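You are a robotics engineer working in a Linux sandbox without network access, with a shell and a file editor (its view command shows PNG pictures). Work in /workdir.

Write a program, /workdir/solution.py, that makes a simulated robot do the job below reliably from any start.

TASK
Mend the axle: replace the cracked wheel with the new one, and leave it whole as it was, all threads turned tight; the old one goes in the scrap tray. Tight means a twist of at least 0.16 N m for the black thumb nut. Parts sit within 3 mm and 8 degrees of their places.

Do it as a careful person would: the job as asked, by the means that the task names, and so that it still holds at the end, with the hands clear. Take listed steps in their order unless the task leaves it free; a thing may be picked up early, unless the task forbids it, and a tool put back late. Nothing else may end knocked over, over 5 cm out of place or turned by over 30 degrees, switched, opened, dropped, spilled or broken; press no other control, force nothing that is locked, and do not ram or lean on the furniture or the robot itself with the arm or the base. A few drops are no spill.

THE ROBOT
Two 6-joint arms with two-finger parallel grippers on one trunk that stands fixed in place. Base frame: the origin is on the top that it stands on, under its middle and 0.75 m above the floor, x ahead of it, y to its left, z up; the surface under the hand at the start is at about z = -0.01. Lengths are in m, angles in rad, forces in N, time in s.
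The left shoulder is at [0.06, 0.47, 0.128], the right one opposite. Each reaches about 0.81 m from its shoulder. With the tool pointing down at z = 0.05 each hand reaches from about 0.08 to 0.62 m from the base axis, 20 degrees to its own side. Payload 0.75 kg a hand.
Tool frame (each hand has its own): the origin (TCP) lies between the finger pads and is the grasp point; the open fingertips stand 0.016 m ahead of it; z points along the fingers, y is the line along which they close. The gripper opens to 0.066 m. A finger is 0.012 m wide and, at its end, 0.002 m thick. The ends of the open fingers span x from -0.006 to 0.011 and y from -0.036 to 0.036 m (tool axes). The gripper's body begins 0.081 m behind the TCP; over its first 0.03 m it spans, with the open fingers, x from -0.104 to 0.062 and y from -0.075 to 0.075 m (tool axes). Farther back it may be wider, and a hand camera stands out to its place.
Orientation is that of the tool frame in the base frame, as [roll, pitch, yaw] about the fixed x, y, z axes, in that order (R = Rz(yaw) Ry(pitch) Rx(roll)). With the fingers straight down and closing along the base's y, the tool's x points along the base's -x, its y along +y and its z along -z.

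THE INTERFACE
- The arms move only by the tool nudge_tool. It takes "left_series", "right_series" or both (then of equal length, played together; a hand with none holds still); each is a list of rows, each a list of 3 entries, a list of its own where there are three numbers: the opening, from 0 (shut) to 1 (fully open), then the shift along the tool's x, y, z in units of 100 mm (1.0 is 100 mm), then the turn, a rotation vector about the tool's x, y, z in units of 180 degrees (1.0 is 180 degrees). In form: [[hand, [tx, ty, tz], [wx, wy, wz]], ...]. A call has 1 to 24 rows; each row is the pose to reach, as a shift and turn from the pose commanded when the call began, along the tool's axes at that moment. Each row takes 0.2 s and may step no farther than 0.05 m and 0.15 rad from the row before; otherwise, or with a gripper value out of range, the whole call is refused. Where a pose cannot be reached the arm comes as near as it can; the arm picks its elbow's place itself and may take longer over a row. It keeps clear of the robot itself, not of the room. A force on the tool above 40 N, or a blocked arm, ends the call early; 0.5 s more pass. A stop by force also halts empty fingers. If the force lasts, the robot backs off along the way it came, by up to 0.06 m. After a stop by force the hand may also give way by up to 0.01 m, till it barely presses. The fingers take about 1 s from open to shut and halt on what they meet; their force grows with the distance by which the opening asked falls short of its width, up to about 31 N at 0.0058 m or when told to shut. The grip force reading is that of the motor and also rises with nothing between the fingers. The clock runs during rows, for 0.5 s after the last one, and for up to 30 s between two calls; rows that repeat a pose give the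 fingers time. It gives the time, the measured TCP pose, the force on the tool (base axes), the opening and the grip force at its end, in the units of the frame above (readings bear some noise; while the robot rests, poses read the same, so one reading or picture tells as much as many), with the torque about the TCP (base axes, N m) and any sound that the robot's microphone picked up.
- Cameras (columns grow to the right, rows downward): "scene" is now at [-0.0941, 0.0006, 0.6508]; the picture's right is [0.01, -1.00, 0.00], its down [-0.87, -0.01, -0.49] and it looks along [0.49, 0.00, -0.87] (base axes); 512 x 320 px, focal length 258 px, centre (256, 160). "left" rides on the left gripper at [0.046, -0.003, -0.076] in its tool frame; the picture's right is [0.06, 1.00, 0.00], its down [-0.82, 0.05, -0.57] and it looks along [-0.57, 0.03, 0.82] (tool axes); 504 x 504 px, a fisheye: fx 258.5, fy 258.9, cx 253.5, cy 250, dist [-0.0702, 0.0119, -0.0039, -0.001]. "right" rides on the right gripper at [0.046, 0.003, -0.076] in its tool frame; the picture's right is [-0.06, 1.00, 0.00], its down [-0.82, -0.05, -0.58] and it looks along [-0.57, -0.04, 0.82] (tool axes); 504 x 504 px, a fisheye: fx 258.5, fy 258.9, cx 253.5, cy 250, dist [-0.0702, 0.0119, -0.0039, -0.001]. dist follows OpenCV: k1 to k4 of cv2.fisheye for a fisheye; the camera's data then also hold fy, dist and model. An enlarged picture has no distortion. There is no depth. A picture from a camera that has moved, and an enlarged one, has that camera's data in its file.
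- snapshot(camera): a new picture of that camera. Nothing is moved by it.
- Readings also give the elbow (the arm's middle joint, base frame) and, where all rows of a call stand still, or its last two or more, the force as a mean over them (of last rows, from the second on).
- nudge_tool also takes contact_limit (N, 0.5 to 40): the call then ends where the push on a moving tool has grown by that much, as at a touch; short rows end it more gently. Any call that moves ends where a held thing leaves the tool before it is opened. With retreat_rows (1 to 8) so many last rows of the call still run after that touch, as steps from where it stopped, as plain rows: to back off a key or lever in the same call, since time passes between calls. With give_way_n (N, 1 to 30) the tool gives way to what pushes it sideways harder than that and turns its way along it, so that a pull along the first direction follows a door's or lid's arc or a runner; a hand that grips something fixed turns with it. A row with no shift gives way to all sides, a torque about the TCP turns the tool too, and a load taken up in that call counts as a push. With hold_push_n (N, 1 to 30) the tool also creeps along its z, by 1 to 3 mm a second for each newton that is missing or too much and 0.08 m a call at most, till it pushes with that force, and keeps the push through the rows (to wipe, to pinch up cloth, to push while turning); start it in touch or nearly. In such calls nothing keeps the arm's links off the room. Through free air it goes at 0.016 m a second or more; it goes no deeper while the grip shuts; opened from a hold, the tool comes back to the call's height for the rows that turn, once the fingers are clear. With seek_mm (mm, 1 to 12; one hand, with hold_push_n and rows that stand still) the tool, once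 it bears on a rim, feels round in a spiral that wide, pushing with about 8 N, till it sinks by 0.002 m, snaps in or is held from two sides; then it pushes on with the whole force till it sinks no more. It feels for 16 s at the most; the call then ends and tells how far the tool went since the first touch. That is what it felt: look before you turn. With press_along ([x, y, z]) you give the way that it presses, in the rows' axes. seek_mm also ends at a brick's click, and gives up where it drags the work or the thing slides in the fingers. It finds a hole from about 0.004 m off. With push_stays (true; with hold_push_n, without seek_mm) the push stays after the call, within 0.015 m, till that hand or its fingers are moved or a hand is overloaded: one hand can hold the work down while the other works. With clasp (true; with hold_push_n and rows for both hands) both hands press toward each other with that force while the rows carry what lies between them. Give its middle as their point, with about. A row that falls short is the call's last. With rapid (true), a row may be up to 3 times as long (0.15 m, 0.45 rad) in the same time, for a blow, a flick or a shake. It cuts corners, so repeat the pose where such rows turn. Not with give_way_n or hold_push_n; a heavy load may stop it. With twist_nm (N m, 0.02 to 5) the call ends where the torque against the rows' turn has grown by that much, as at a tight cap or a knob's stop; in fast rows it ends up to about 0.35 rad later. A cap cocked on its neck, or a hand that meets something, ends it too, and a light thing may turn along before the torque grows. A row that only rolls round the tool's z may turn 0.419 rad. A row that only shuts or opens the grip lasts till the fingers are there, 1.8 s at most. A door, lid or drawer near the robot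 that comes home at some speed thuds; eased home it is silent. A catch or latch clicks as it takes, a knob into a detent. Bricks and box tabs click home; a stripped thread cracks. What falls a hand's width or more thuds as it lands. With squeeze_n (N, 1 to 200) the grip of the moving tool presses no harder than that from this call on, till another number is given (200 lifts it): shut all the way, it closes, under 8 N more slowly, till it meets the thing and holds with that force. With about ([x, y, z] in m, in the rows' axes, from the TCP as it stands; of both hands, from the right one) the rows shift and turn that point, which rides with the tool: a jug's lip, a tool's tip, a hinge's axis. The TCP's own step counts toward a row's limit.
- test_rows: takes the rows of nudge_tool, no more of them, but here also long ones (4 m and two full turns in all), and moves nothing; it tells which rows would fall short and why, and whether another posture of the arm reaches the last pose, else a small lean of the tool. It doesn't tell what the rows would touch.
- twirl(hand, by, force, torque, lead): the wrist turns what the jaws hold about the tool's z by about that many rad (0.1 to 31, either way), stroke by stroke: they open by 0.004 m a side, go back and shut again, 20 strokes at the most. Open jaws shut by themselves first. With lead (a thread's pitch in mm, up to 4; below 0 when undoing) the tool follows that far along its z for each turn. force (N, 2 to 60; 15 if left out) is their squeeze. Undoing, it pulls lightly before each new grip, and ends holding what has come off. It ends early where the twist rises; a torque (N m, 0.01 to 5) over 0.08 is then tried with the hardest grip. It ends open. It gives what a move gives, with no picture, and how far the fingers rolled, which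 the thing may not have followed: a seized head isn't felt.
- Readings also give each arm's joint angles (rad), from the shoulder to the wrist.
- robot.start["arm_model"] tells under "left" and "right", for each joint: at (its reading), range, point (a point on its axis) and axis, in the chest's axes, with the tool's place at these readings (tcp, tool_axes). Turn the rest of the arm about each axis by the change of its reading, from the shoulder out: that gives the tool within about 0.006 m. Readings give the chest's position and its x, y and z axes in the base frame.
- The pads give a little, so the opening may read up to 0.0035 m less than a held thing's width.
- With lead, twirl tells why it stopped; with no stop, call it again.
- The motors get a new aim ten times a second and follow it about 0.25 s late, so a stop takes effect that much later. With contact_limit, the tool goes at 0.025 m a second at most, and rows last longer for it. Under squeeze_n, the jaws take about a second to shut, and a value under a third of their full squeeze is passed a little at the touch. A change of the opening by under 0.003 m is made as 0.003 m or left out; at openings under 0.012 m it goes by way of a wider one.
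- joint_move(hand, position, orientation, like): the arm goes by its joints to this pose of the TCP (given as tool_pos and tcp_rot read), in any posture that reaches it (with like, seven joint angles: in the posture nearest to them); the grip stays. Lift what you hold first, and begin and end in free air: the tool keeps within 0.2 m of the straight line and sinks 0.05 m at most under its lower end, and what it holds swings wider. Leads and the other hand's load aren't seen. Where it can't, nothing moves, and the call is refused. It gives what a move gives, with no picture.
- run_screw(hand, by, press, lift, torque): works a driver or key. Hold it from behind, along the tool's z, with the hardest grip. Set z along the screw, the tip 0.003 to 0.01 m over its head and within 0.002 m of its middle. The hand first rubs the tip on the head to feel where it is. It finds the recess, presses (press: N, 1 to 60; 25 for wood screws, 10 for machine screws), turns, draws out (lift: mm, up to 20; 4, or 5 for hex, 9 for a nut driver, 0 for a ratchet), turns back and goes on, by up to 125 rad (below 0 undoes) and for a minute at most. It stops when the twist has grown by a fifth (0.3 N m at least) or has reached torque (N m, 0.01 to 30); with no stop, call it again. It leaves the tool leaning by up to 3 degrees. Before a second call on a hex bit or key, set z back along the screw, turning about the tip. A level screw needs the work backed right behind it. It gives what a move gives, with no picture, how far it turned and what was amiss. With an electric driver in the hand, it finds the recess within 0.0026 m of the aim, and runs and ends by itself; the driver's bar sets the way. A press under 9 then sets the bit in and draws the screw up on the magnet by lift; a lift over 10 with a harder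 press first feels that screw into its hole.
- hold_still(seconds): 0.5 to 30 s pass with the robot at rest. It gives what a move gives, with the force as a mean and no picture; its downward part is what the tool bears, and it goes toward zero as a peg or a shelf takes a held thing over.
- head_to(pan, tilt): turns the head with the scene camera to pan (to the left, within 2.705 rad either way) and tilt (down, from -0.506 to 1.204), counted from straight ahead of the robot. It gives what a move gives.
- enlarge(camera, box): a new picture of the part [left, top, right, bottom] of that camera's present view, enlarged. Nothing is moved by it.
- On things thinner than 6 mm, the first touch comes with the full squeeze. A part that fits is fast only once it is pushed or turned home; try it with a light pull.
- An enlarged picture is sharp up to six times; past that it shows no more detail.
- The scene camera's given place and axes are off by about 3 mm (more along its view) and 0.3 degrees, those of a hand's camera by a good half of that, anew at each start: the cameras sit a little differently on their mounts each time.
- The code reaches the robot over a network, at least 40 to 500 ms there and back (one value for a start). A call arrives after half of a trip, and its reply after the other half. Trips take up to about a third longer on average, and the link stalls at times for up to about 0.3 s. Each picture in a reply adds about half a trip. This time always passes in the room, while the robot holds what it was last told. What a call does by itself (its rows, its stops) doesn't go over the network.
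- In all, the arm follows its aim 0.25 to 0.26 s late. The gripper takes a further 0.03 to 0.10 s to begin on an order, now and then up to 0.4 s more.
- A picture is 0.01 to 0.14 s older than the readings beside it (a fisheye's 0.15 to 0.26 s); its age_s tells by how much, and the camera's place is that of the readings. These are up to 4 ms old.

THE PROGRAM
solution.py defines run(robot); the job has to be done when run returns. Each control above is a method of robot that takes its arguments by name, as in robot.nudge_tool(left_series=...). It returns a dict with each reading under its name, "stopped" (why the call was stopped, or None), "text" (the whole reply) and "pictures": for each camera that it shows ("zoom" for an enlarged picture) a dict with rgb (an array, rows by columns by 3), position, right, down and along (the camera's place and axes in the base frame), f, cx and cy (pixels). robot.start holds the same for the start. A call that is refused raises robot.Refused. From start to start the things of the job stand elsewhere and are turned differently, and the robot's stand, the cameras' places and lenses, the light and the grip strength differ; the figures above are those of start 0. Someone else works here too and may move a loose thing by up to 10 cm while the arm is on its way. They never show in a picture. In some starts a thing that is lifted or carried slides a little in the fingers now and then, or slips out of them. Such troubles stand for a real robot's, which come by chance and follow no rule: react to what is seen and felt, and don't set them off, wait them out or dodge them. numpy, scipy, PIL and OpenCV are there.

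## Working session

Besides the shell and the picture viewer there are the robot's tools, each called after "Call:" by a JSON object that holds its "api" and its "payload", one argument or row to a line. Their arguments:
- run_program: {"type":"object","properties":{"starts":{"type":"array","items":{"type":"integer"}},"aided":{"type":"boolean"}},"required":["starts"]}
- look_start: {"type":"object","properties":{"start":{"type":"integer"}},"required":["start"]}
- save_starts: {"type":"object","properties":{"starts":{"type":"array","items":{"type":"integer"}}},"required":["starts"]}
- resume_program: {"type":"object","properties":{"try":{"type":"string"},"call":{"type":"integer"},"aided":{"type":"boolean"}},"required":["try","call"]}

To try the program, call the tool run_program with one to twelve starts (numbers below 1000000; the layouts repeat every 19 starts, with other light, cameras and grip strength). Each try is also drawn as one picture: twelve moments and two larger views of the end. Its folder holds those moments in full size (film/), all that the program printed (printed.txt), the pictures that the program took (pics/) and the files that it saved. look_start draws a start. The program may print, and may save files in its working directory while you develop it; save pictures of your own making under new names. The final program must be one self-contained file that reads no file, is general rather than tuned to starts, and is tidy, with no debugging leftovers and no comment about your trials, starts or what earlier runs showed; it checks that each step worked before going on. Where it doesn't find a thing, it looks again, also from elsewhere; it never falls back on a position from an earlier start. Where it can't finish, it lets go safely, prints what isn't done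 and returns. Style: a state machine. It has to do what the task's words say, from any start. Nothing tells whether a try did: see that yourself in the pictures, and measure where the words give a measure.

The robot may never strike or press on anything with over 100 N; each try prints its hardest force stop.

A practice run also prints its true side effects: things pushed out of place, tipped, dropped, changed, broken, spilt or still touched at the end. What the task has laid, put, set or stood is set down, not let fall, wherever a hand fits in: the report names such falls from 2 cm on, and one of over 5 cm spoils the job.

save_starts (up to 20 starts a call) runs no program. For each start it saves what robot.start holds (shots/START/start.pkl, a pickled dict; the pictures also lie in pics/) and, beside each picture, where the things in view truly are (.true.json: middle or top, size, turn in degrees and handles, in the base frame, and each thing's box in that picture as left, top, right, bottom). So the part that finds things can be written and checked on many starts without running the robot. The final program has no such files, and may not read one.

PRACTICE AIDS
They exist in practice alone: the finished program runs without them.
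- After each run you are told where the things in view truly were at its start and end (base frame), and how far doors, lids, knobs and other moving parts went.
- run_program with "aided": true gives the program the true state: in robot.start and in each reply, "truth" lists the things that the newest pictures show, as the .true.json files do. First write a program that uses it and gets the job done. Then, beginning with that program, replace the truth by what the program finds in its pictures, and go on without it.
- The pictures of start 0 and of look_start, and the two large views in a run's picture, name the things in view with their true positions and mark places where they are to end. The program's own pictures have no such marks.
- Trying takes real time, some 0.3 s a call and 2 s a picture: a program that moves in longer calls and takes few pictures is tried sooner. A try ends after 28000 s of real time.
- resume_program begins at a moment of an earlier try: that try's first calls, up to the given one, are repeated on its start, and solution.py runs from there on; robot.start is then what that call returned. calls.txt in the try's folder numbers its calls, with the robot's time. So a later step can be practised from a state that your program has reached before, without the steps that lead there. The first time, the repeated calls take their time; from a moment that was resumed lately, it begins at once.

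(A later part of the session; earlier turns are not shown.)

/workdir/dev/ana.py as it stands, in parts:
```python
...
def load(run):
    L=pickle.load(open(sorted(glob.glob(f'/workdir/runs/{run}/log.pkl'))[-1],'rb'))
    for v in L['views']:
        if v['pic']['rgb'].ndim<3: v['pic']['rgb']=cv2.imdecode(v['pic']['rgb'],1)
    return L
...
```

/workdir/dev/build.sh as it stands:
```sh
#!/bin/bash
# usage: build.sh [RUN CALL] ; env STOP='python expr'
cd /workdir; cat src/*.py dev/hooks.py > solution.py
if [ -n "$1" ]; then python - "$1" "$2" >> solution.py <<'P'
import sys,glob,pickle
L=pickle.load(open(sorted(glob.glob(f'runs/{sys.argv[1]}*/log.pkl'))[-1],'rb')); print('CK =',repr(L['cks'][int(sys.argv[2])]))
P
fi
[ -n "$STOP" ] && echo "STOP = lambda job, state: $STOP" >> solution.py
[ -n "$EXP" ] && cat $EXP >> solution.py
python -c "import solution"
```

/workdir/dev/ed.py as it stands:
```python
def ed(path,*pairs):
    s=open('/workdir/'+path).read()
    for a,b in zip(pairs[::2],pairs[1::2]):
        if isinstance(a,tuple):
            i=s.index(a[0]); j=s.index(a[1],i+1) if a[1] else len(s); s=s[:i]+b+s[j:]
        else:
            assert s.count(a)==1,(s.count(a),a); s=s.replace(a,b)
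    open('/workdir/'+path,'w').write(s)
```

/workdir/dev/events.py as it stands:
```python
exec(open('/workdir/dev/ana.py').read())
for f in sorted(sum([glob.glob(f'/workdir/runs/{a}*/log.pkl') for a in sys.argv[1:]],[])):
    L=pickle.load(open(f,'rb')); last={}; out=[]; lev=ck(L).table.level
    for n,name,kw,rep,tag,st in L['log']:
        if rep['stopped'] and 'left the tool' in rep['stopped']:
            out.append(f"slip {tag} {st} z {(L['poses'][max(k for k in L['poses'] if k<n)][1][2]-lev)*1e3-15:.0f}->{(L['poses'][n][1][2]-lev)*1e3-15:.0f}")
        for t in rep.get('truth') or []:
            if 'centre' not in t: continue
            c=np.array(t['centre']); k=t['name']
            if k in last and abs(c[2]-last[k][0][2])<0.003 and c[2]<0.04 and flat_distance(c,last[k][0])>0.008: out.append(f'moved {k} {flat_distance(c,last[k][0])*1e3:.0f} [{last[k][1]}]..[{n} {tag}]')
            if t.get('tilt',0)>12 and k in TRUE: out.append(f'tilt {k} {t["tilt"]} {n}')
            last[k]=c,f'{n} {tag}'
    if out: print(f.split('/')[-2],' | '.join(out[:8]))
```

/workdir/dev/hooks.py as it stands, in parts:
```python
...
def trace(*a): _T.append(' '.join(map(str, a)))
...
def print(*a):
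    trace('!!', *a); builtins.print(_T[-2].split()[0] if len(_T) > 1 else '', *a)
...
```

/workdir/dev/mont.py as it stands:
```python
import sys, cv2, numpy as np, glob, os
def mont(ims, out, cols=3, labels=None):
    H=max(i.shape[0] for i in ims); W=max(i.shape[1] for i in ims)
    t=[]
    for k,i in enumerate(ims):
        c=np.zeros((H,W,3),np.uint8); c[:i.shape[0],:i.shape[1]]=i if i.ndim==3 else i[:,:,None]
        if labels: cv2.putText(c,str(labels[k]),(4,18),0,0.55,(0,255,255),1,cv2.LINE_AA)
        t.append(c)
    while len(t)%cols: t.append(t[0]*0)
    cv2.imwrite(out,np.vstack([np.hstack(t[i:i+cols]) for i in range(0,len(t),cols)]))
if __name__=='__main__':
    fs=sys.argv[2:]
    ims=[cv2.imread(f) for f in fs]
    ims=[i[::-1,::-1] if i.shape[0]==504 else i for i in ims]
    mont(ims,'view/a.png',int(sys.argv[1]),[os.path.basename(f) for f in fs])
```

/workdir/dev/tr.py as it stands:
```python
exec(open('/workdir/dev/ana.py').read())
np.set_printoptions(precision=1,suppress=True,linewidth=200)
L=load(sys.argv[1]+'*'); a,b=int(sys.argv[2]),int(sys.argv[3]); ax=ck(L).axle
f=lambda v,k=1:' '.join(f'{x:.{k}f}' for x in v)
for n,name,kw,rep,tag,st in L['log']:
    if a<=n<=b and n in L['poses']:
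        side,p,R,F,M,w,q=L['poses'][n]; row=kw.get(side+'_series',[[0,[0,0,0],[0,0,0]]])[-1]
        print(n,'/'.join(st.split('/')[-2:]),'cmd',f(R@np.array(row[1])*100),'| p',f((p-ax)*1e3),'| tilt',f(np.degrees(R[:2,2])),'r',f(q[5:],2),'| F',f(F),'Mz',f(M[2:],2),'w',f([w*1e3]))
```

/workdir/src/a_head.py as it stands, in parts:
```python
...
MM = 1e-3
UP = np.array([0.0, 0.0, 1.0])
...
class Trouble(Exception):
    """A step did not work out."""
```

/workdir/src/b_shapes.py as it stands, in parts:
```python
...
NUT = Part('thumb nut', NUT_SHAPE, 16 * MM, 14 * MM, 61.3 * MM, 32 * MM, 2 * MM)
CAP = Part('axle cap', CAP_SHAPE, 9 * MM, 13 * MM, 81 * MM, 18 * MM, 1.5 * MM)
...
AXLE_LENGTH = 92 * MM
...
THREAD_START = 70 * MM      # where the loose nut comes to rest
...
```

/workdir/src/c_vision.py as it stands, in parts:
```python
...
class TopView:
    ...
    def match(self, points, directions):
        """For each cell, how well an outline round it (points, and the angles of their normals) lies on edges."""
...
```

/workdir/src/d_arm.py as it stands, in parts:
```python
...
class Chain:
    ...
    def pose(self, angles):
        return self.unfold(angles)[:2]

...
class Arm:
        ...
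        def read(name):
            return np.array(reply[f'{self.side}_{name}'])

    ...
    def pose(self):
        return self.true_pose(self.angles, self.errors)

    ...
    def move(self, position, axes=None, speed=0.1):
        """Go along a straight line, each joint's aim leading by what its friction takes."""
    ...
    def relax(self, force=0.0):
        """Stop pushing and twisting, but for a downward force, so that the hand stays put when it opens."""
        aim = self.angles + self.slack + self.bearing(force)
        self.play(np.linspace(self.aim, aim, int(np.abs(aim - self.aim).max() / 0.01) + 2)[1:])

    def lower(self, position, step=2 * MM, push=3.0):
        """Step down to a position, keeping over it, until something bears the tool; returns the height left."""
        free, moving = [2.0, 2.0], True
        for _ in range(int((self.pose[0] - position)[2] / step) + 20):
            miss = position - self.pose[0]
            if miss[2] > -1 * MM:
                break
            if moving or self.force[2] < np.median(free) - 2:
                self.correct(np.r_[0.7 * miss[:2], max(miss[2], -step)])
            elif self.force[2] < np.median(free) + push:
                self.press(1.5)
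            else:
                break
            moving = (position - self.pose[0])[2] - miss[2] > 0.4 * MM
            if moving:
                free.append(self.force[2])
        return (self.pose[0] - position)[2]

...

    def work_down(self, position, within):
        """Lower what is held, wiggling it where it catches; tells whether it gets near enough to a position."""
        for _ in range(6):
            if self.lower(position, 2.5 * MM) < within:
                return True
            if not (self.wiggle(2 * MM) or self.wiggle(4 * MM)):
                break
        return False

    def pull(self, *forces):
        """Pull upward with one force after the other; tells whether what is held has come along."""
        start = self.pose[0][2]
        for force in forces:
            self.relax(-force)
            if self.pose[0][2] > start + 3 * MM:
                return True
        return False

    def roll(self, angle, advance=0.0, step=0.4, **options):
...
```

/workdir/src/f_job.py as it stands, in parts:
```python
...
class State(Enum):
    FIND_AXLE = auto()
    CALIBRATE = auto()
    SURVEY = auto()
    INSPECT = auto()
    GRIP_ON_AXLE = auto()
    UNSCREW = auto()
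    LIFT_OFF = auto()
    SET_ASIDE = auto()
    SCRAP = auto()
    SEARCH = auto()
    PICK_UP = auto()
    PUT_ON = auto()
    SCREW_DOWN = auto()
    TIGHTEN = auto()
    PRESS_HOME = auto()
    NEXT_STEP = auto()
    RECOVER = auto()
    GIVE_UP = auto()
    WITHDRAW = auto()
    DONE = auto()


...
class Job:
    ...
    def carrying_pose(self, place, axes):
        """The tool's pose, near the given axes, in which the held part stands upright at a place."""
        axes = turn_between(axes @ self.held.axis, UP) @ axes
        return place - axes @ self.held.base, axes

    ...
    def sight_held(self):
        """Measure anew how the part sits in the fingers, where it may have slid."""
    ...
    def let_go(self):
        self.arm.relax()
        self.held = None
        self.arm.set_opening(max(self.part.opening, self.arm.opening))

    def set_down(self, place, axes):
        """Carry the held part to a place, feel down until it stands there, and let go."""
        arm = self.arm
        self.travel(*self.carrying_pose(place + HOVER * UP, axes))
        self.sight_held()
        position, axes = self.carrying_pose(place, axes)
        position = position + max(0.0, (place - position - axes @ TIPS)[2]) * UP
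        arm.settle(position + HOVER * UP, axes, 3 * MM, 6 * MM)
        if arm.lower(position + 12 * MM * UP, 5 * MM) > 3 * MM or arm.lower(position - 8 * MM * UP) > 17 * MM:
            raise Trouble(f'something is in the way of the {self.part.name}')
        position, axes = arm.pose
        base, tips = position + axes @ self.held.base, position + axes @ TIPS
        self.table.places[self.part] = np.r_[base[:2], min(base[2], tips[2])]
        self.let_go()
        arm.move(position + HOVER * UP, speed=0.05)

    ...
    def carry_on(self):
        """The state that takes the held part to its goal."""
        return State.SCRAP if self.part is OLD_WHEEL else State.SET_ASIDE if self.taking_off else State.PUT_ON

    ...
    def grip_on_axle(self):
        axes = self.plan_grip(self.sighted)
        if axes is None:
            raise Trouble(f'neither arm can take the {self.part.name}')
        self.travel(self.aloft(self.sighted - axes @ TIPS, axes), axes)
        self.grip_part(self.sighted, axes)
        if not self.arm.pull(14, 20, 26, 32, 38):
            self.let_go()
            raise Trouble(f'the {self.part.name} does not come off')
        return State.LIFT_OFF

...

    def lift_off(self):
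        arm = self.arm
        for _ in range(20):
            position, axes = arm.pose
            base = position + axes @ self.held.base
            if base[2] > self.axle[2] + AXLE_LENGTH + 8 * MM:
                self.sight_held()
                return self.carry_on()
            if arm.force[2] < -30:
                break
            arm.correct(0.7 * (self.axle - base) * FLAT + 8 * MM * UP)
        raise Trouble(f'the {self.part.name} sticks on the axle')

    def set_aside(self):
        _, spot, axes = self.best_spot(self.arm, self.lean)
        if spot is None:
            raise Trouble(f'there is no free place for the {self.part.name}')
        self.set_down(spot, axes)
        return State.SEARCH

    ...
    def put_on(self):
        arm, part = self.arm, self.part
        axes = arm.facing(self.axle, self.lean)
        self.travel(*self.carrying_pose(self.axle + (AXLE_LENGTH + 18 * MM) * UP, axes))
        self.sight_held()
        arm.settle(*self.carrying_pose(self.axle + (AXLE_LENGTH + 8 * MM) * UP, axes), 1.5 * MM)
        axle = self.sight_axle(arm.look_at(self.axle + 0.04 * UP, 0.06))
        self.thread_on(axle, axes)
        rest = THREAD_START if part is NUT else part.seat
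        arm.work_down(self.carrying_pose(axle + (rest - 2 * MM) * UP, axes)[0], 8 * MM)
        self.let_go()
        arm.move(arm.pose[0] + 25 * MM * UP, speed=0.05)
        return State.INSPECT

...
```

```bash
cd /workdir && cat > dev/margins.py <<'E'
exec(open('/workdir/dev/ana.py').read())
import re, collections
S=collections.defaultdict(list)
for f in sorted(sum([glob.glob(f'/workdir/runs/{a}*/trace.txt') for a in sys.argv[1:]],[])):
    T=open(f).read(); r=f.split('/')[-2].replace('_start','/'); L=pickle.load(open(f[:-9]+'log.pkl','rb'))
    for blk in re.split(r'\n(?=\[\d+\] t=)',T):
        m=re.match(r'\[\d+\] t=\S+ (\S+) (.*)',blk)
        if not m: continue
        st,part=m[1],m[2]; lefts=[float(x) for x in re.findall(r'lower left (\S+)',blk)]
        if st=='PUT_ON' and lefts: S['release '+part].append((lefts[-1]-2,r)); S['lowers '+part].append((len(lefts),r))
        if st in('PICK_UP','GRIP_ON_AXLE') and lefts: S[st+' left'].append((lefts[-1],r))
        for q in re.findall(r'held \[.*?\] \[.*?\] (\S+)',blk): S['-held q '+part].append((-float(q),r))
        for a,b in re.findall(r'held \[.*?\] \[ *(\S+) +(\S+?) *\]',blk): S['held tilt '+part].append((round(np.hypot(float(a),float(b)),1),r))
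        if st=='PRESS_HOME': S['no snap heard'].append((int('snap' not in T[T.index('PUT_ON axle cap'):]),r))
    F=collections.defaultdict(float); N=collections.Counter()
    for n,name,kw,rep,tag,st in L['log']:
        if n in L['poses']: F[tag.split()[0]]=max(F[tag.split()[0]],round(float(np.linalg.norm(L['poses'][n][3]))))
        if st.endswith('grip_nut/roll'): N[tag.split()[0]]+=1
        for h in re.findall(r'heard: (.*)',rep['text']): S['heard '+h+' '+tag].append((1,r))
    for k in F: S['force '+k].append((F[k],r))
    for k in N: S['strokes '+k].append((N[k],r))
for k in sorted(S):
    v=sorted(S[k],reverse=True); print(f'{k:32s} n={len(v)} med {v[len(v)//2][0]:.2f} top',' '.join(f'{a:g}@{b}' for a,b in v[:4]))
E
python dev/margins.py 028 032 033 034; python dev/events.py 033 034 | cut -c1-250
```

```text
-held q axle cap                 n=167 med -0.83 top -0.7@034/130 -0.71@034/118 -0.73@033/118 -0.74@032/105
-held q cracked wheel            n=84 med -0.81 top -0.45@034/130 -0.52@032/103 -0.53@034/130 -0.7@033/117
-held q dust shield              n=168 med -0.89 top -0.8@034/126 -0.82@034/121 -0.82@032/112 -0.82@032/111
-held q new wheel                n=85 med -0.88 top -0.73@033/118 -0.74@033/118 -0.76@033/118 -0.77@034/129
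-held q spacer                   n=164 med -0.90 top -0.76@032/110 -0.78@033/119 -0.78@032/101 -0.79@033/120
-held q thumb nut                n=166 med -0.75 top -0.62@032/103 -0.64@034/121 -0.65@033/113 -0.66@034/115
GRIP_ON_AXLE left                n=175 med 0.40 top 3.4@033/115 3.1@028/12 3@032/109 2.9@032/103
PICK_UP left                     n=206 med 0.30 top 4.1@032/101 4.1@032/101 4@032/101 4@032/101
force CALIBRATE                  n=44 med 10.00 top 12@034/130 12@034/118 12@033/16 12@033/120
force FIND_AXLE                  n=44 med 7.00 top 8@034/127 8@034/126 8@034/123 8@033/120
force GRIP_ON_AXLE               n=44 med 13.00 top 22@033/113 21@032/103 19@032/105 18@032/106
force INSPECT                    n=44 med 10.00 top 14@033/16 13@032/112 13@032/108 13@032/101
force LIFT_OFF                   n=44 med 10.00 top 19@034/130 19@034/121 18@034/124 18@033/122
force PICK_UP                    n=42 med 7.00 top 12@028/12 11@033/117 11@032/109 11@032/101
force PRESS_HOME                 n=39 med 17.00 top 26@032/111 25@033/114 24@028/18 23@034/130
force PUT_ON                     n=42 med 14.00 top 24@033/120 23@032/109 21@034/123 17@034/130
force RECOVER                    n=11 med 5.00 top 12@034/130 9@028/15 5@033/121 5@033/118
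force SCRAP                      n=42 med 11.00 top 21@034/121 19@032/102 18@034/130 18@032/101
force SCREW_DOWN                 n=39 med 12.00 top 15@028/14 14@033/113 13@034/127 13@034/123
force SEARCH                     n=44 med 7.00 top 9@033/16 9@033/118 9@032/108 9@032/101
force SET_ASIDE                  n=44 med 14.00 top 19@033/101 19@028/12 18@034/130 17@034/128
force SURVEY                     n=44 med 7.00 top 9@033/114 8@034/130 8@034/126 8@034/123
force TIGHTEN                    n=32 med 6.00 top 11@032/110 10@032/108 9@034/130 9@034/116
force UNSCREW                    n=44 med 15.00 top 26@032/112 22@032/103 21@034/116 21@028/14
force WITHDRAW                   n=39 med 6.00 top 8@032/107 7@034/128 7@034/121 7@034/115
heard pop GRIP_ON_AXLE axle cap  n=44 med 1.00 top 1@034/130 1@034/129 1@034/128 1@034/127
heard snap PRESS_HOME axle cap   n=38 med 1.00 top 1@034/130 1@034/129 1@034/128 1@034/127
heard snap PUT_ON axle cap       n=1 med 1.00 top 1@032/109
held tilt axle cap               n=167 med 0.40 top 4.9@032/105 4.2@033/118 3.6@034/126 3.6@033/119
held tilt cracked wheel          n=84 med 0.50 top 8.3@032/103 6.2@034/130 5.4@032/103 3.4@033/120
held tilt dust shield            n=168 med 0.70 top 4.8@033/120 4.2@034/130 3.1@032/111 3.1@032/101
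held tilt new wheel              n=85 med 0.40 top 1.5@034/129 1.5@032/110 1.3@028/17 1.3@028/15
held tilt spacer                 n=164 med 0.50 top 3.6@034/128 3.1@032/104 3@032/112 2.9@034/123
held tilt thumb nut              n=166 med 0.60 top 2.5@034/130 2.5@028/13 2.4@032/105 2.3@033/122
lowers axle cap                  n=39 med 2.00 top 5@032/106 3@034/126 3@034/124 3@034/123
lowers dust shield               n=41 med 2.00 top 4@034/128 4@034/118 4@033/118 4@032/109
lowers new wheel                 n=42 med 2.00 top 7@028/17 7@028/15 4@033/16 4@032/110
lowers spacer                    n=39 med 3.00 top 4@034/129 4@034/128 4@034/126 4@034/124
lowers thumb nut                 n=39 med 3.00 top 3@034/123 3@034/121 3@033/16 3@033/120
no snap heard                    n=39 med 0.00 top 0@034/130 0@034/129 0@034/128 0@034/127
release axle cap                 n=39 med 4.30 top 4.9@034/129 4.9@034/115 4.7@034/130 4.7@033/122
release dust shield              n=41 med 2.90 top 3.7@032/106 3.7@032/102 3.6@032/108 3.5@034/125
release new wheel                n=42 med 2.10 top 19@028/17 8.3@028/15 5.6@034/121 4@028/9
release spacer                   n=39 med 3.60 top 31.4@032/102 5.3@032/106 4.8@032/111 4.7@032/110
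release thumb nut                n=39 med 1.80 top 2.4@034/121 2.4@033/118 2.4@032/106 2.3@032/111
strokes SCREW_DOWN               n=39 med 7.00 top 7@034/130 7@034/129 7@034/128 7@034/127
strokes TIGHTEN                  n=32 med 1.00 top 1@034/130 1@034/129 1@034/128 1@034/127
strokes UNSCREW                  n=44 med 8.00 top 8@034/130 8@034/129 8@034/128 8@034/127
033_start118 slip PUT_ON new wheel put_on/travel/move z 71->152 | moved new wheel 76 [467 SEARCH new wheel]..[468 SEARCH new wheel]
033_start119 moved new wheel 66 [325 SEARCH new wheel]..[326 SEARCH new wheel] | moved new wheel 23 [326 SEARCH new wheel]..[327 SEARCH new wheel]
033_start120 moved black thumb nut 71 [537 SEARCH thumb nut]..[538 SEARCH thumb nut]
033_start16 moved red dust shield 19 [429 SEARCH dust shield]..[430 SEARCH dust shield] | moved red dust shield 41 [430 SEARCH dust shield]..[431 SEARCH dust shield]
034_start121 moved steel spacer 54 [470 SEARCH spacer]..[471 SEARCH spacer]
034_start130 slip LIFT_OFF dust shield lift_off/correct z 138->140 | tilt cracked wheel 13 356 | tilt cracked wheel 13 357
```

```bash
cd /workdir && sed -n '/t=.*SEARCH new/,/SEARCH dust/p' runs/028_start17/trace.txt | cut -c1-100; sed -n '/GRIP_ON_AXLE cracked/,/SEARCH new/p' runs/034_start130/trace.txt | cut -c1-130; python dev/tr.py 034_start130 326 340 | cut -c1-135; python dev/tr.py 034_start130 258 264 | cut -c1-135; python - <<'E'
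import pickle
L=pickle.load(open('/workdir/runs/034_start130/log.pkl','rb'))
print([(n,t['tilt']) for n,name,kw,rep,tag,st in L['log'] if 320<n<375 for t in rep.get('truth') or [] if t['name']=='cracked wheel'])
L=pickle.load(open('/workdir/runs/028_start17/log.pkl','rb'))
print([(n,t['tilt'],round(t['centre'][2]*1e3-73)) for n,name,kw,rep,tag,st in L['log'] if tag=='PUT_ON new wheel' for t in rep.get('truth') or [] if t['name']=='new wheel'][::3])
E
```

```text
[306] t=500 SEARCH new wheel
    [308] plan left lean 0.4 at [ 94. 286.  -5.] yaw -2.5
[313] t=520 PICK_UP new wheel
    [320] lower left -0.5 [ 1.4 -0.4  2.2]
    [323] held [14.5  0.1 41.6] [-0.6  0.6] 0.88 w 31.3
[323] t=532 PUT_ON new wheel
    [327] held [14.6  0.1 41.2] [ 0.2 -1.3] 0.89 w 31.3
    [330] axle [-0.4  1.2 -0. ]
    [337] lower left -1.0 [-0.2 -0.6  0.3]
    [355] lower left 48.4 [-3.8 -1.5  7. ]
    [363] lower left 40.4 [ 1.  -4.7  8.1]
    [373] lower left 27.9 [-2.5 -0.3 10.5]
    [378] lower left 25.9 [ 1.  -1.6  8.1]
    [383] lower left 23.5 [ 0.3 -1.4  9.2]
    [388] lower left 21.0 [ 1.1 -0.8  8.2]
[393] t=632 INSPECT new wheel
    [397] axle [-0.   0.1  0. ]
    [397] on axle (array([0.2, 0.2, 0.6]), 0.6)
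[397] t=637 SEARCH dust shield
[318] t=513 GRIP_ON_AXLE cracked wheel
    [319] plan right lean 0.0 at [292.7 -32.6  66.1] yaw 0.0
    [341] lower left -1.2 [-1.7 -3.3  1.2]
[344] t=548 LIFT_OFF cracked wheel
    [357] held [ 2.5  0.  41.4] [-0.8 -1.8] 0.45 w 30.8
[357] t=559 SCRAP cracked wheel
    [360] held [ 4.8  0.2 38.9] [5.4 3.1] 0.53 w 30.8
    [370] lower left -0.4 [ 0.8 -0.7  0.6]
    [379] lower left 7.6 [-6.6 -2.1 16.5]
[382] t=588 SEARCH cracked wheel
    [382] plan right lean 0.0 at [ 308.2 -323.8    9.4] yaw 0.0
[384] t=591 SEARCH new wheel
326 settle/move cmd -4.4 -1.7 -21.6 | p -0.4 2.9 46.8 | tilt -0.4 0.1 r 0.04 | F 1.9 2.8 1.8 Mz -0.06 w 47.6
327 settle/correct cmd 1.8 0.1 -0.0 | p 0.1 2.7 46.8 | tilt -0.3 -0.0 r 0.04 | F 0.6 0.2 0.7 Mz 0.05 w 47.6
328 settle/correct cmd 1.4 0.2 0.0 | p 2.3 3.2 45.3 | tilt 0.4 0.2 r 0.04 | F 1.0 2.7 0.8 Mz 0.01 w 47.6
329 settle/correct cmd -0.2 -0.4 2.1 | p 1.9 2.1 45.2 | tilt 0.2 -0.1 r 0.04 | F -0.8 0.0 -1.0 Mz -0.04 w 47.6
330 settle/correct cmd 0.0 0.6 2.2 | p 1.3 0.7 45.2 | tilt 0.1 -0.5 r 0.04 | F -3.1 -5.7 -2.0 Mz -0.08 w 47.6
331 settle/correct cmd 0.5 1.7 2.2 | p 1.8 1.8 47.3 | tilt 0.2 -0.2 r 0.04 | F -2.6 -5.1 -2.5 Mz -0.05 w 47.6
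332 settle/correct cmd 0.0 0.8 0.0 | p 2.3 4.1 47.5 | tilt 0.3 0.4 r 0.04 | F 1.7 3.9 0.2 Mz -0.04 w 47.6
333 settle/correct cmd -0.3 -1.0 -0.0 | p 2.1 4.0 47.4 | tilt 0.2 0.3 r 0.04 | F -0.5 1.9 -0.5 Mz -0.07 w 47.6
334 settle/correct cmd -0.2 -1.0 -0.0 | p 2.1 3.9 47.4 | tilt 0.2 0.3 r 0.04 | F 2.7 4.9 0.4 Mz -0.03 w 47.6
335 lower/correct cmd -0.3 -0.8 -2.0 | p 1.6 2.0 47.3 | tilt 0.0 -0.2 r 0.04 | F 0.3 1.3 0.4 Mz -0.03 w 47.6
336 lower/press cmd -0.3 -0.5 -2.0 | p 2.1 2.3 47.0 | tilt 0.2 -0.1 r 0.04 | F 0.3 0.6 -1.0 Mz -0.03 w 47.6
337 lower/correct cmd -0.3 0.3 -2.0 | p 2.1 2.0 47.0 | tilt 0.2 -0.2 r 0.04 | F -0.3 -1.3 1.0 Mz 0.00 w 47.6
338 lower/press cmd -0.3 -0.5 -2.0 | p 1.9 2.4 45.4 | tilt 0.3 0.0 r 0.04 | F 1.6 2.4 2.3 Mz 0.02 w 47.6
339 lower/correct cmd -0.2 0.3 -2.0 | p 2.1 2.8 44.9 | tilt 0.4 0.1 r 0.04 | F 1.5 1.9 1.3 Mz 0.04 w 47.6
340 lower/correct cmd -0.3 0.0 -2.0 | p 2.7 3.1 44.0 | tilt 0.5 0.3 r 0.04 | F 1.3 0.9 2.2 Mz 0.06 w 47.6
258 lower/correct cmd 0.2 -0.0 -2.0 | p 0.8 -2.1 64.4 | tilt 5.1 -10.7 r -0.05 | F 3.2 -6.9 2.1 Mz -0.02 w 58.1
259 lower/press cmd -0.4 0.8 -2.6 | p 1.1 -1.8 60.4 | tilt 5.3 -10.7 r -0.05 | F 5.0 -8.4 0.9 Mz -0.03 w 58.1
260 grip/set_opening cmd 0.0 0.0 0.0 | p -0.4 -1.7 60.3 | tilt 5.0 -10.6 r -0.05 | F 1.9 -3.7 1.4 Mz 0.04 w 40.6
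261 pull/relax cmd 3.7 -7.0 19.6 | p -0.2 -1.5 61.9 | tilt 5.0 -10.8 r -0.05 | F -2.4 3.0 -5.0 Mz 0.03 w 40.6
262 pull/relax cmd 1.9 -2.9 12.3 | p -0.2 -2.0 70.0 | tilt 5.3 -11.6 r -0.05 | F -3.2 6.6 -5.6 Mz 0.04 w 40.6
263 lift_off/correct cmd 0.6 0.5 8.0 | p 3.0 -7.9 92.5 | tilt 6.5 -14.2 r -0.05 | F 0.3 0.0 -2.0 Mz 0.07 w 41.0
264 lift_off/correct cmd -2.0 5.0 6.5 | p 2.8 -8.2 94.7 | tilt 6.6 -14.4 r -0.05 | F 0.2 -0.5 -0.7 Mz -0.05 w 5.9
[(321, 0), (322, 0), (323, 0), (324, 0), (325, 0), (326, 0), (327, 0), (328, 0), (329, 0), (330, 0), (331, 0), (332, 0), (333, 0), (334, 0), (335, 0), (336, 0), (337, 0), (338, 0), (339, 0), (340, 0), (341, 0), (342, 0), (343, 0), (344, 0), (345, 0), (346, 0), (347, 0), (348, 0), (349, 0), (350, 1), (351, 1), (352, 1), (353, 1), (354, 11), (355, 12), (356, 13), (357, 13), (358, 11), (359, 11), (360, 11), (361, 5), (362, 5), (363, 4), (364, 4), (365, 4), (366, 4), (367, 4), (368, 4), (369, 4), (370, 4), (371, 4), (372, 4), (373, 4), (374, 4)]
[(324, 0, 106), (327, 1, 104), (330, 1, 99), (333, 1, 90), (336, 1, 83), (339, 1, 76), (342, 2, 69), (345, 2, 63), (348, 2, 57), (351, 2, 52), (354, 2, 45), (357, 2, 43), (360, 2, 41), (363, 2, 37), (366, 2, 36), (369, 2, 31), (372, 2, 26), (375, 2, 25), (378, 2, 24), (381, 1, 23), (384, 1, 21), (387, 1, 19), (390, 1, 18), (393, 0, 0)]
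```

```bash
cd /workdir && python dev/tr.py 028_start17 329 392 | awk 'NR%3==1' | cut -c1-125
```

```text
329 settle/correct cmd -0.5 2.5 -6.3 | p -0.7 2.0 144.3 | tilt 9.0 -19.9 r -0.03 | F 0.3 0.1 0.7 Mz -0.02 w 31.3
333 lower/correct cmd -0.1 0.1 -2.6 | p -1.4 3.5 135.8 | tilt 8.7 -19.5 r -0.03 | F 0.2 0.0 0.3 Mz -0.03 w 31.3
336 lower/correct cmd 0.1 0.3 -2.6 | p -1.8 3.3 129.0 | tilt 8.7 -19.6 r -0.03 | F 1.5 -0.9 0.5 Mz -0.02 w 31.3
339 lower/correct cmd 0.0 0.4 -2.6 | p -2.2 3.4 121.6 | tilt 8.9 -19.6 r -0.03 | F 0.9 -1.7 0.1 Mz 0.00 w 31.3
342 lower/correct cmd 0.3 0.4 -2.6 | p -2.3 3.0 114.9 | tilt 9.1 -19.4 r -0.02 | F 0.4 -3.8 -0.4 Mz 0.02 w 31.3
345 lower/correct cmd 0.3 0.3 -2.5 | p -2.5 3.2 108.4 | tilt 9.5 -19.3 r -0.03 | F 1.1 -4.1 1.0 Mz -0.06 w 31.3
348 lower/correct cmd 0.6 0.4 -2.5 | p -2.6 2.8 102.7 | tilt 9.9 -19.1 r -0.02 | F -0.5 -2.5 2.7 Mz -0.08 w 31.3
351 lower/correct cmd 0.8 0.7 -2.6 | p -2.6 2.8 97.0 | tilt 10.4 -19.2 r -0.02 | F -0.5 -3.4 6.9 Mz 0.00 w 31.3
354 lower/correct cmd 0.6 0.6 -2.6 | p -2.6 3.0 90.1 | tilt 11.0 -19.2 r -0.01 | F -2.5 -4.3 4.7 Mz 0.07 w 31.6
357 work_down/wiggle cmd 0.0 0.0 0.0 | p -2.5 3.0 88.2 | tilt 10.9 -18.9 r -0.00 | F 3.2 -2.8 0.4 Mz 0.02 w 31.6
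360 lower/correct cmd 0.7 0.4 -2.5 | p -2.6 3.0 86.4 | tilt 11.0 -19.1 r -0.00 | F 3.4 -7.6 5.6 Mz 0.02 w 31.6
363 lower/correct cmd 0.8 0.3 -2.4 | p -2.8 3.2 82.1 | tilt 11.6 -19.0 r 0.01 | F 1.0 -4.7 8.1 Mz -0.01 w 31.6
366 lower/correct cmd 0.8 0.1 -2.3 | p -2.8 3.5 80.8 | tilt 11.4 -19.0 r 0.01 | F 1.2 -2.3 4.8 Mz 0.01 w 31.3
369 lower/correct cmd 0.8 0.0 -2.3 | p -3.2 3.6 75.1 | tilt 11.8 -18.9 r 0.02 | F 2.9 -4.7 6.8 Mz -0.06 w 31.3
372 lower/correct cmd 1.1 -0.1 -2.2 | p -3.4 3.4 69.8 | tilt 12.2 -19.1 r 0.02 | F 0.0 -1.6 11.4 Mz 0.00 w 31.1
375 work_down/wiggle cmd 0.0 0.0 0.0 | p -3.5 3.7 68.5 | tilt 12.2 -19.0 r 0.02 | F 3.0 -4.8 1.4 Mz -0.06 w 31.1
378 lower/correct cmd 1.2 -0.0 -2.2 | p -3.4 3.6 67.6 | tilt 12.5 -18.9 r 0.03 | F 1.0 -1.6 8.1 Mz 0.07 w 31.1
381 lower/correct cmd 1.2 -0.1 -2.2 | p -3.4 3.9 66.4 | tilt 12.2 -18.8 r 0.03 | F 2.4 -3.9 2.7 Mz 0.01 w 31.1
384 wiggle/relax cmd -1.8 -0.9 4.3 | p -3.3 3.8 64.9 | tilt 12.7 -18.8 r 0.05 | F 2.3 -5.2 2.0 Mz -0.08 w 31.1
387 lower/press cmd -0.5 1.2 -2.3 | p -3.2 3.8 62.8 | tilt 12.6 -18.9 r 0.05 | F 2.2 -4.7 3.7 Mz -0.02 w 31.1
390 work_down/wiggle cmd 0.0 0.0 0.0 | p -3.4 3.6 61.3 | tilt 12.7 -18.6 r 0.07 | F 1.9 -1.2 2.7 Mz -0.04 w 31.1
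```

```bash
cd /workdir && cat > /tmp/e.py <<'E'
exec(open('dev/ed.py').read())
ed('src/d_arm.py',
("    def lower(self", "        free, moving"),
'''    def lower(self, position, step=2 * MM, guided=False):
        """Step down to a position until something bears the tool; returns the height left.

        The tool is steered to keep over the position, unless what it holds is guided by the axle.
        """
''',
"np.r_[0.7 * miss[:2], max(miss[2], -step)]", "np.r_[(0.0 if guided else 0.7) * miss[:2], max(miss[2], -step)]",
"np.median(free) + push:", "np.median(free) + 3:",
"    def work_down(self, position, within):", "    def work_down(self, position, within, guided=False):",
"self.lower(position, 2.5 * MM) < within", "self.lower(position, 2.5 * MM, guided) < within",
"""            if self.pose[0][2] > start + 3 * MM:
                return True
""", """            if self.pose[0][2] > start + 3 * MM:
                self.relax()
                return True
""")
ed('src/f_job.py',
"        if not self.arm.pull(14, 20, 26, 32, 38):", "        if self.part is CAP and not self.arm.pull(14, 20, 26, 32, 38):",
("    def lift_off(self", "    def set_aside"),
'''    def lift_off(self):
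        arm = self.arm
        position, axes = arm.pose
        for _ in range(12):
            position = position + 12 * MM * UP
            arm.move(position, axes, speed=0.03)
            if (arm.pose[0] + axes @ self.held.base)[2] > self.axle[2] + AXLE_LENGTH + 8 * MM:
                self.sight_held()
                return self.carry_on()
            if arm.force[2] < -30:
                break
        self.let_go()
        raise Trouble(f'the {self.part.name} sticks on the axle')

''',
("        rest = THREAD_START if part is NUT else part.seat\n", "        self.let_go()"),
"""        rest = self.carrying_pose(axle + (THREAD_START if part is NUT else part.seat) * UP, axes)[0]
        if not arm.work_down(rest - 2 * MM * UP, 8 * MM, guided=True) and (arm.pose[0] - rest)[2] > 18 * MM:
            return State.LIFT_OFF
""")
E
python /tmp/e.py && STOP='job.effort>14' dev/build.sh
cat >> dev/margins.py <<'E'
S=collections.defaultdict(list)
for f in sorted(sum([glob.glob(f'/workdir/runs/{a}*/log.pkl') for a in sys.argv[1:]],[])):
    L=pickle.load(open(f,'rb')); M=collections.defaultdict(int)
    for n,name,kw,rep,tag,st in L['log']:
        for t in rep.get('truth') or []:
            if t['name'] in TRUE and tag in ('LIFT_OFF '+TRUE[t['name']].name,'PUT_ON '+TRUE[t['name']].name): M[tag]=max(M[tag],t['tilt'])
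    for k in M: S[k].append(M[k])
for k in sorted(S): print('true tilt',k,sorted(S[k])[::-1][:16])
E
python dev/margins.py 034 | grep "true tilt"
```

```text
true tilt LIFT_OFF axle cap [3, 3, 3, 2, 2, 2, 2, 1, 1, 1, 1, 1]
true tilt LIFT_OFF cracked wheel [13, 1, 1, 1, 1, 1, 1, 1, 1, 1, 0, 0]
true tilt LIFT_OFF dust shield [3, 2, 1, 1, 1, 1, 1, 1, 1, 1, 1, 1]
true tilt LIFT_OFF spacer [2, 2, 2, 1, 1, 1, 1, 1, 1, 1, 1, 1]
true tilt LIFT_OFF thumb nut [2, 2, 2, 2, 1, 1, 1, 1, 1, 1, 1, 1]
true tilt PUT_ON axle cap [2, 2, 2, 2, 1, 1, 1, 1, 1, 1, 1, 1]
true tilt PUT_ON dust shield [3, 3, 2, 2, 2, 2, 2, 2, 2, 2, 2, 1]
true tilt PUT_ON new wheel [3, 2, 2, 2, 2, 2, 2, 2, 2, 2, 2, 2]
true tilt PUT_ON spacer [3, 2, 2, 2, 2, 2, 2, 2, 2, 2, 2, 1]
true tilt PUT_ON thumb nut [2, 2, 2, 2, 2, 1, 1, 1, 1, 1, 1, 1]
```

Call:
{"api": "run_program", "payload": {
  "starts": [17,130,131,132,133,134,135,136,137,138],
  "aided": true
}}

```text
start 17: the program ran to its end; ended at 1088 s after 683 calls; force stops 0; side effects: none; picture: runs/035_start17/film.png
truly, at the start (base frame, m): new wheel middle [0.093, 0.284, 0.013], turned -79.0 degrees; red dust shield middle [0.236, 0.04, 0.098], turned -90.0 degrees; black thumb nut middle [0.236, 0.04, 0.12], turned -90.0 degrees; blue axle cap middle [0.236, 0.04, 0.141], turned -90.0 degrees; cracked wheel middle [0.236, 0.04, 0.073], turned -90.0 degrees; scrap tray top [0.345, -0.234, -0.004], turned -84.0 degrees; scrap tray middle [0.345, -0.234, 0.008], turned -84.0 degrees; wheel leaflet middle [0.616, 0.073, 0.125], turned -89.0 degrees
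truly, at the end (base frame, m): new wheel middle [0.236, 0.04, 0.073], turned 76.0 degrees; red dust shield middle [0.236, 0.04, 0.098], turned -88.0 degrees; steel spacer middle [0.236, 0.039, 0.108], turned -90.0 degrees; black thumb nut middle [0.236, 0.04, 0.12], turned 56.0 degrees; blue axle cap middle [0.236, 0.04, 0.141], turned -90.0 degrees; cracked wheel middle [0.34, -0.233, 0.017], turned -122.0 degrees; scrap tray top [0.345, -0.234, -0.004], turned -84.0 degrees; scrap tray middle [0.345, -0.234, 0.008], turned -84.0 degrees
[680] END 683 1087.6 steps left 0

start 130: the program ran to its end; ended at 1246 s after 796 calls; force stops 0; side effects: none; picture: runs/035_start130/film.png
truly, at the start (base frame, m): new wheel middle [0.304, 0.234, 0.02], turned -6.0 degrees; red dust shield middle [0.297, -0.033, 0.105], turned -87.0 degrees; black thumb nut middle [0.297, -0.033, 0.127], turned -87.0 degrees; blue axle cap middle [0.297, -0.033, 0.147], turned -87.0 degrees; cracked wheel middle [0.297, -0.033, 0.08], turned -87.0 degrees; scrap tray top [0.315, -0.326, 0.003], turned -116.0 degrees; scrap tray middle [0.315, -0.326, 0.015], turned -116.0 degrees; wheel leaflet middle [0.633, -0.13, 0.131], turned -95.0 degrees
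truly, at the end (base frame, m): new wheel middle [0.297, -0.033, 0.08], turned -28.0 degrees; red dust shield middle [0.298, -0.034, 0.105], turned -87.0 degrees; steel spacer middle [0.298, -0.033, 0.115], turned -97.0 degrees; black thumb nut middle [0.297, -0.033, 0.127], turned 53.0 degrees; blue axle cap middle [0.297, -0.033, 0.147], turned 123.0 degrees; cracked wheel middle [0.311, -0.326, 0.024], turned -119.0 degrees; scrap tray top [0.315, -0.326, 0.003], turned -116.0 degrees; scrap tray middle [0.315, -0.326, 0.015], turned -116.0 degrees; wheel leaflet middle [0.633, -0.13, 0.131], turned -95.0 degrees
[695] PICK_UP: the fingers closed to 0 mm instead of 18 mm
[793] END 796 1245.5 steps left 0

start 131: the program ran to its end; ended at 1337 s after 749 calls; force stops 0; side effects: none; picture: runs/035_start131/film.png
truly, at the start (base frame, m): new wheel middle [0.143, 0.235, 0.015], turned -79.0 degrees; red dust shield middle [0.286, -0.01, 0.101], turned -90.0 degrees; black thumb nut middle [0.286, -0.01, 0.123], turned -90.0 degrees; blue axle cap middle [0.286, -0.01, 0.143], turned -90.0 degrees; cracked wheel middle [0.286, -0.01, 0.075], turned -90.0 degrees; scrap tray top [0.396, -0.284, -0.002], turned -84.0 degrees; scrap tray middle [0.396, -0.284, 0.01], turned -84.0 degrees; wheel leaflet middle [0.666, 0.023, 0.127], turned -89.0 degrees
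truly, at the end (base frame, m): new wheel middle [0.286, -0.01, 0.075], turned 49.0 degrees; red dust shield middle [0.286, -0.01, 0.101], turned -88.0 degrees; steel spacer middle [0.286, -0.01, 0.11], turned -89.0 degrees; black thumb nut middle [0.286, -0.01, 0.123], turned 52.0 degrees; blue axle cap middle [0.286, -0.01, 0.143], turned -95.0 degrees; cracked wheel middle [0.391, -0.286, 0.019], turned -125.0 degrees; scrap tray top [0.396, -0.284, -0.002], turned -84.0 degrees; scrap tray middle [0.396, -0.284, 0.01], turned -84.0 degrees
[746] END 749 1336.8 steps left 0

start 132: the program ran to its end; ended at 1138 s after 758 calls; force stops 0; side effects: none; picture: runs/035_start132/film.png
truly, at the start (base frame, m): new wheel middle [0.236, 0.187, 0.018], turned 10.0 degrees; red dust shield middle [0.192, 0.017, 0.104], turned -77.0 degrees; black thumb nut middle [0.192, 0.017, 0.126], turned -77.0 degrees; blue axle cap middle [0.192, 0.017, 0.146], turned -77.0 degrees; cracked wheel middle [0.192, 0.017, 0.078], turned -77.0 degrees; scrap tray top [0.269, -0.195, 0.001], turned -74.0 degrees; wheel leaflet middle [0.496, 0.129, 0.13], turned -63.0 degrees; scrap tray middle [0.269, -0.195, 0.013], turned -74.0 degrees
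truly, at the end (base frame, m): new wheel middle [0.192, 0.017, 0.078], turned -5.0 degrees; red dust shield middle [0.192, 0.017, 0.104], turned -65.0 degrees; steel spacer middle [0.192, 0.017, 0.113], turned -83.0 degrees; black thumb nut middle [0.192, 0.017, 0.126], turned 127.0 degrees; blue axle cap middle [0.192, 0.017, 0.146], turned -80.0 degrees; cracked wheel middle [0.266, -0.193, 0.022], turned -100.0 degrees; scrap tray top [0.269, -0.195, 0.001], turned -74.0 degrees; scrap tray middle [0.269, -0.195, 0.013], turned -74.0 degrees; wheel leaflet middle [0.496, 0.129, 0.13], turned -63.0 degrees
[403] PICK_UP: the fingers closed to 0 mm instead of 42 mm
[755] END 758 1137.5 steps left 0

start 133: the program ran to its end; ended at 1010 s after 691 calls; force stops 0; side effects: none; picture: runs/035_start133/film.png
truly, at the start (base frame, m): new wheel middle [0.363, 0.14, 0.012], turned 133.0 degrees; red dust shield middle [0.267, -0.027, 0.097], turned -98.0 degrees; black thumb nut middle [0.267, -0.027, 0.119], turned -98.0 degrees; blue axle cap middle [0.267, -0.027, 0.139], turned -98.0 degrees; cracked wheel middle [0.267, -0.027, 0.072], turned -98.0 degrees; scrap tray top [0.234, -0.217, -0.005], turned -116.0 degrees; scrap tray middle [0.234, -0.217, 0.007], turned -116.0 degrees; wheel leaflet middle [0.631, 0.058, 0.123], turned -89.0 degrees
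truly, at the end (base frame, m): new wheel middle [0.267, -0.026, 0.072], turned 117.0 degrees; red dust shield middle [0.267, -0.026, 0.097], turned -100.0 degrees; steel spacer middle [0.267, -0.026, 0.107], turned -93.0 degrees; black thumb nut middle [0.267, -0.027, 0.119], turned 51.0 degrees; blue axle cap middle [0.267, -0.027, 0.139], turned -94.0 degrees; cracked wheel middle [0.231, -0.22, 0.016], turned -108.0 degrees; scrap tray top [0.234, -0.217, -0.005], turned -116.0 degrees; scrap tray middle [0.234, -0.217, 0.007], turned -116.0 degrees
[688] END 691 1010.2 steps left 0

start 134: the program ran to its end; ended at 1238 s after 722 calls; force stops 0; side effects: none; picture: runs/035_start134/film.png
truly, at the start (base frame, m): new wheel middle [0.122, 0.295, 0.018], turned 64.0 degrees; red dust shield middle [0.189, 0.013, 0.103], turned -78.0 degrees; black thumb nut middle [0.189, 0.013, 0.125], turned -78.0 degrees; blue axle cap middle [0.189, 0.013, 0.145], turned -78.0 degrees; cracked wheel middle [0.189, 0.013, 0.078], turned -78.0 degrees; scrap tray top [0.195, -0.204, 0.001], turned -100.0 degrees; scrap tray middle [0.195, -0.204, 0.013], turned -100.0 degrees; wheel leaflet middle [0.55, 0.034, 0.129], turned -73.0 degrees
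truly, at the end (base frame, m): new wheel middle [0.188, 0.013, 0.078], turned -156.0 degrees; red dust shield middle [0.189, 0.013, 0.103], turned -76.0 degrees; steel spacer middle [0.188, 0.014, 0.113], turned -82.0 degrees; black thumb nut middle [0.189, 0.013, 0.125], turned 82.0 degrees; blue axle cap middle [0.189, 0.013, 0.145], turned -79.0 degrees; cracked wheel middle [0.195, -0.203, 0.022], turned -90.0 degrees; scrap tray top [0.195, -0.204, 0.001], turned -100.0 degrees; scrap tray middle [0.195, -0.204, 0.013], turned -100.0 degrees; wheel leaflet middle [0.55, 0.034, 0.129], turned -73.0 degrees
[719] END 722 1237.8 steps left 0

start 135: the program ran to its end; ended at 1120 s after 774 calls; force stops 0; side effects: none; picture: runs/035_start135/film.png
truly, at the start (base frame, m): new wheel middle [0.2, 0.182, 0.016], turned -1.0 degrees; red dust shield middle [0.271, 0.037, 0.101], turned -82.0 degrees; black thumb nut middle [0.271, 0.037, 0.123], turned -82.0 degrees; blue axle cap middle [0.271, 0.037, 0.143], turned -82.0 degrees; cracked wheel middle [0.271, 0.037, 0.076], turned -82.0 degrees; scrap tray top [0.352, -0.258, -0.001], turned -80.0 degrees; scrap tray middle [0.352, -0.258, 0.011], turned -80.0 degrees; wheel leaflet middle [0.653, -0.034, 0.127], turned -80.0 degrees
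truly, at the end (base frame, m): new wheel middle [0.27, 0.037, 0.076], turned 4.0 degrees; red dust shield middle [0.271, 0.036, 0.101], turned -80.0 degrees; steel spacer middle [0.27, 0.037, 0.111], turned -89.0 degrees; black thumb nut middle [0.271, 0.037, 0.123], turned 66.0 degrees; blue axle cap middle [0.271, 0.037, 0.143], turned -87.0 degrees; cracked wheel middle [0.349, -0.254, 0.02], turned -114.0 degrees; scrap tray top [0.352, -0.258, -0.001], turned -80.0 degrees; scrap tray middle [0.352, -0.258, 0.011], turned -80.0 degrees
[771] END 774 1120.1 steps left 0

start 136: the program ran to its end; ended at 1087 s after 724 calls; force stops 0; side effects: none; picture: runs/035_start136/film.png
truly, at the start (base frame, m): new wheel middle [0.329, 0.234, 0.018], turned -119.0 degrees; red dust shield middle [0.218, 0.042, 0.103], turned -84.0 degrees; black thumb nut middle [0.218, 0.042, 0.125], turned -84.0 degrees; blue axle cap middle [0.218, 0.042, 0.145], turned -84.0 degrees; cracked wheel middle [0.218, 0.042, 0.078], turned -84.0 degrees; scrap tray top [0.375, -0.242, 0.001], turned -116.0 degrees; scrap tray middle [0.375, -0.242, 0.013], turned -116.0 degrees; wheel leaflet middle [0.595, 0.079, 0.129], turned -84.0 degrees
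truly, at the end (base frame, m): new wheel middle [0.218, 0.042, 0.078], turned -146.0 degrees; red dust shield middle [0.218, 0.042, 0.103], turned 173.0 degrees; black thumb nut middle [0.218, 0.042, 0.125], turned 64.0 degrees; blue axle cap middle [0.218, 0.042, 0.145], turned -93.0 degrees; cracked wheel middle [0.373, -0.246, 0.022], turned -122.0 degrees; scrap tray top [0.375, -0.242, 0.001], turned -116.0 degrees; scrap tray middle [0.375, -0.242, 0.013], turned -116.0 degrees; wheel leaflet middle [0.595, 0.079, 0.129], turned -84.0 degrees
[721] END 724 1087.2 steps left 0

start 137: the program ran to its end; ended at 1024 s after 695 calls; force stops 0; side effects: none; picture: runs/035_start137/film.png
truly, at the start (base frame, m): new wheel middle [0.312, 0.108, 0.012], turned 117.0 degrees; red dust shield middle [0.261, -0.032, 0.097], turned -88.0 degrees; black thumb nut middle [0.261, -0.032, 0.119], turned -88.0 degrees; blue axle cap middle [0.261, -0.032, 0.14], turned -88.0 degrees; cracked wheel middle [0.261, -0.032, 0.072], turned -88.0 degrees; scrap tray top [0.419, -0.269, -0.005], turned -78.0 degrees; scrap tray middle [0.419, -0.269, 0.007], turned -78.0 degrees; wheel leaflet middle [0.645, -0.035, 0.124], turned -87.0 degrees
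truly, at the end (base frame, m): new wheel middle [0.261, -0.032, 0.072], turned 104.0 degrees; red dust shield middle [0.261, -0.031, 0.097], turned -88.0 degrees; steel spacer middle [0.261, -0.031, 0.107], turned -92.0 degrees; black thumb nut middle [0.261, -0.032, 0.119], turned 57.0 degrees; blue axle cap middle [0.261, -0.032, 0.14], turned -92.0 degrees; cracked wheel middle [0.417, -0.274, 0.016], turned -125.0 degrees; scrap tray top [0.419, -0.269, -0.005], turned -78.0 degrees; scrap tray middle [0.419, -0.269, 0.007], turned -78.0 degrees
[692] END 695 1024.4 steps left 0

start 138: the program ran to its end; ended at 1191 s after 716 calls; force stops 0; side effects: none; picture: runs/035_start138/film.png
truly, at the start (base frame, m): new wheel middle [0.365, 0.076, 0.014], turned -80.0 degrees; red dust shield middle [0.274, -0.076, 0.1], turned -92.0 degrees; steel spacer middle [0.274, -0.076, 0.109], turned -92.0 degrees; black thumb nut middle [0.274, -0.076, 0.122], turned -92.0 degrees; blue axle cap middle [0.274, -0.076, 0.142], turned -92.0 degrees; cracked wheel middle [0.274, -0.076, 0.074], turned -92.0 degrees; scrap tray top [0.32, -0.361, -0.003], turned -106.0 degrees; scrap tray middle [0.32, -0.361, 0.009], turned -106.0 degrees; wheel leaflet middle [0.619, -0.137, 0.126], turned -99.0 degrees
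truly, at the end (base frame, m): new wheel middle [0.274, -0.076, 0.074], turned -97.0 degrees; red dust shield middle [0.274, -0.076, 0.1], turned -104.0 degrees; steel spacer middle [0.273, -0.076, 0.109], turned -57.0 degrees; black thumb nut middle [0.274, -0.076, 0.122], turned 37.0 degrees; blue axle cap middle [0.274, -0.076, 0.142], turned -93.0 degrees; cracked wheel middle [0.316, -0.36, 0.018], turned -131.0 degrees; scrap tray top [0.32, -0.361, -0.003], turned -106.0 degrees; scrap tray middle [0.32, -0.361, 0.009], turned -106.0 degrees; wheel leaflet middle [0.619, -0.137, 0.126], turned -99.0 degrees
[713] END 716 1190.4 steps left 0
```

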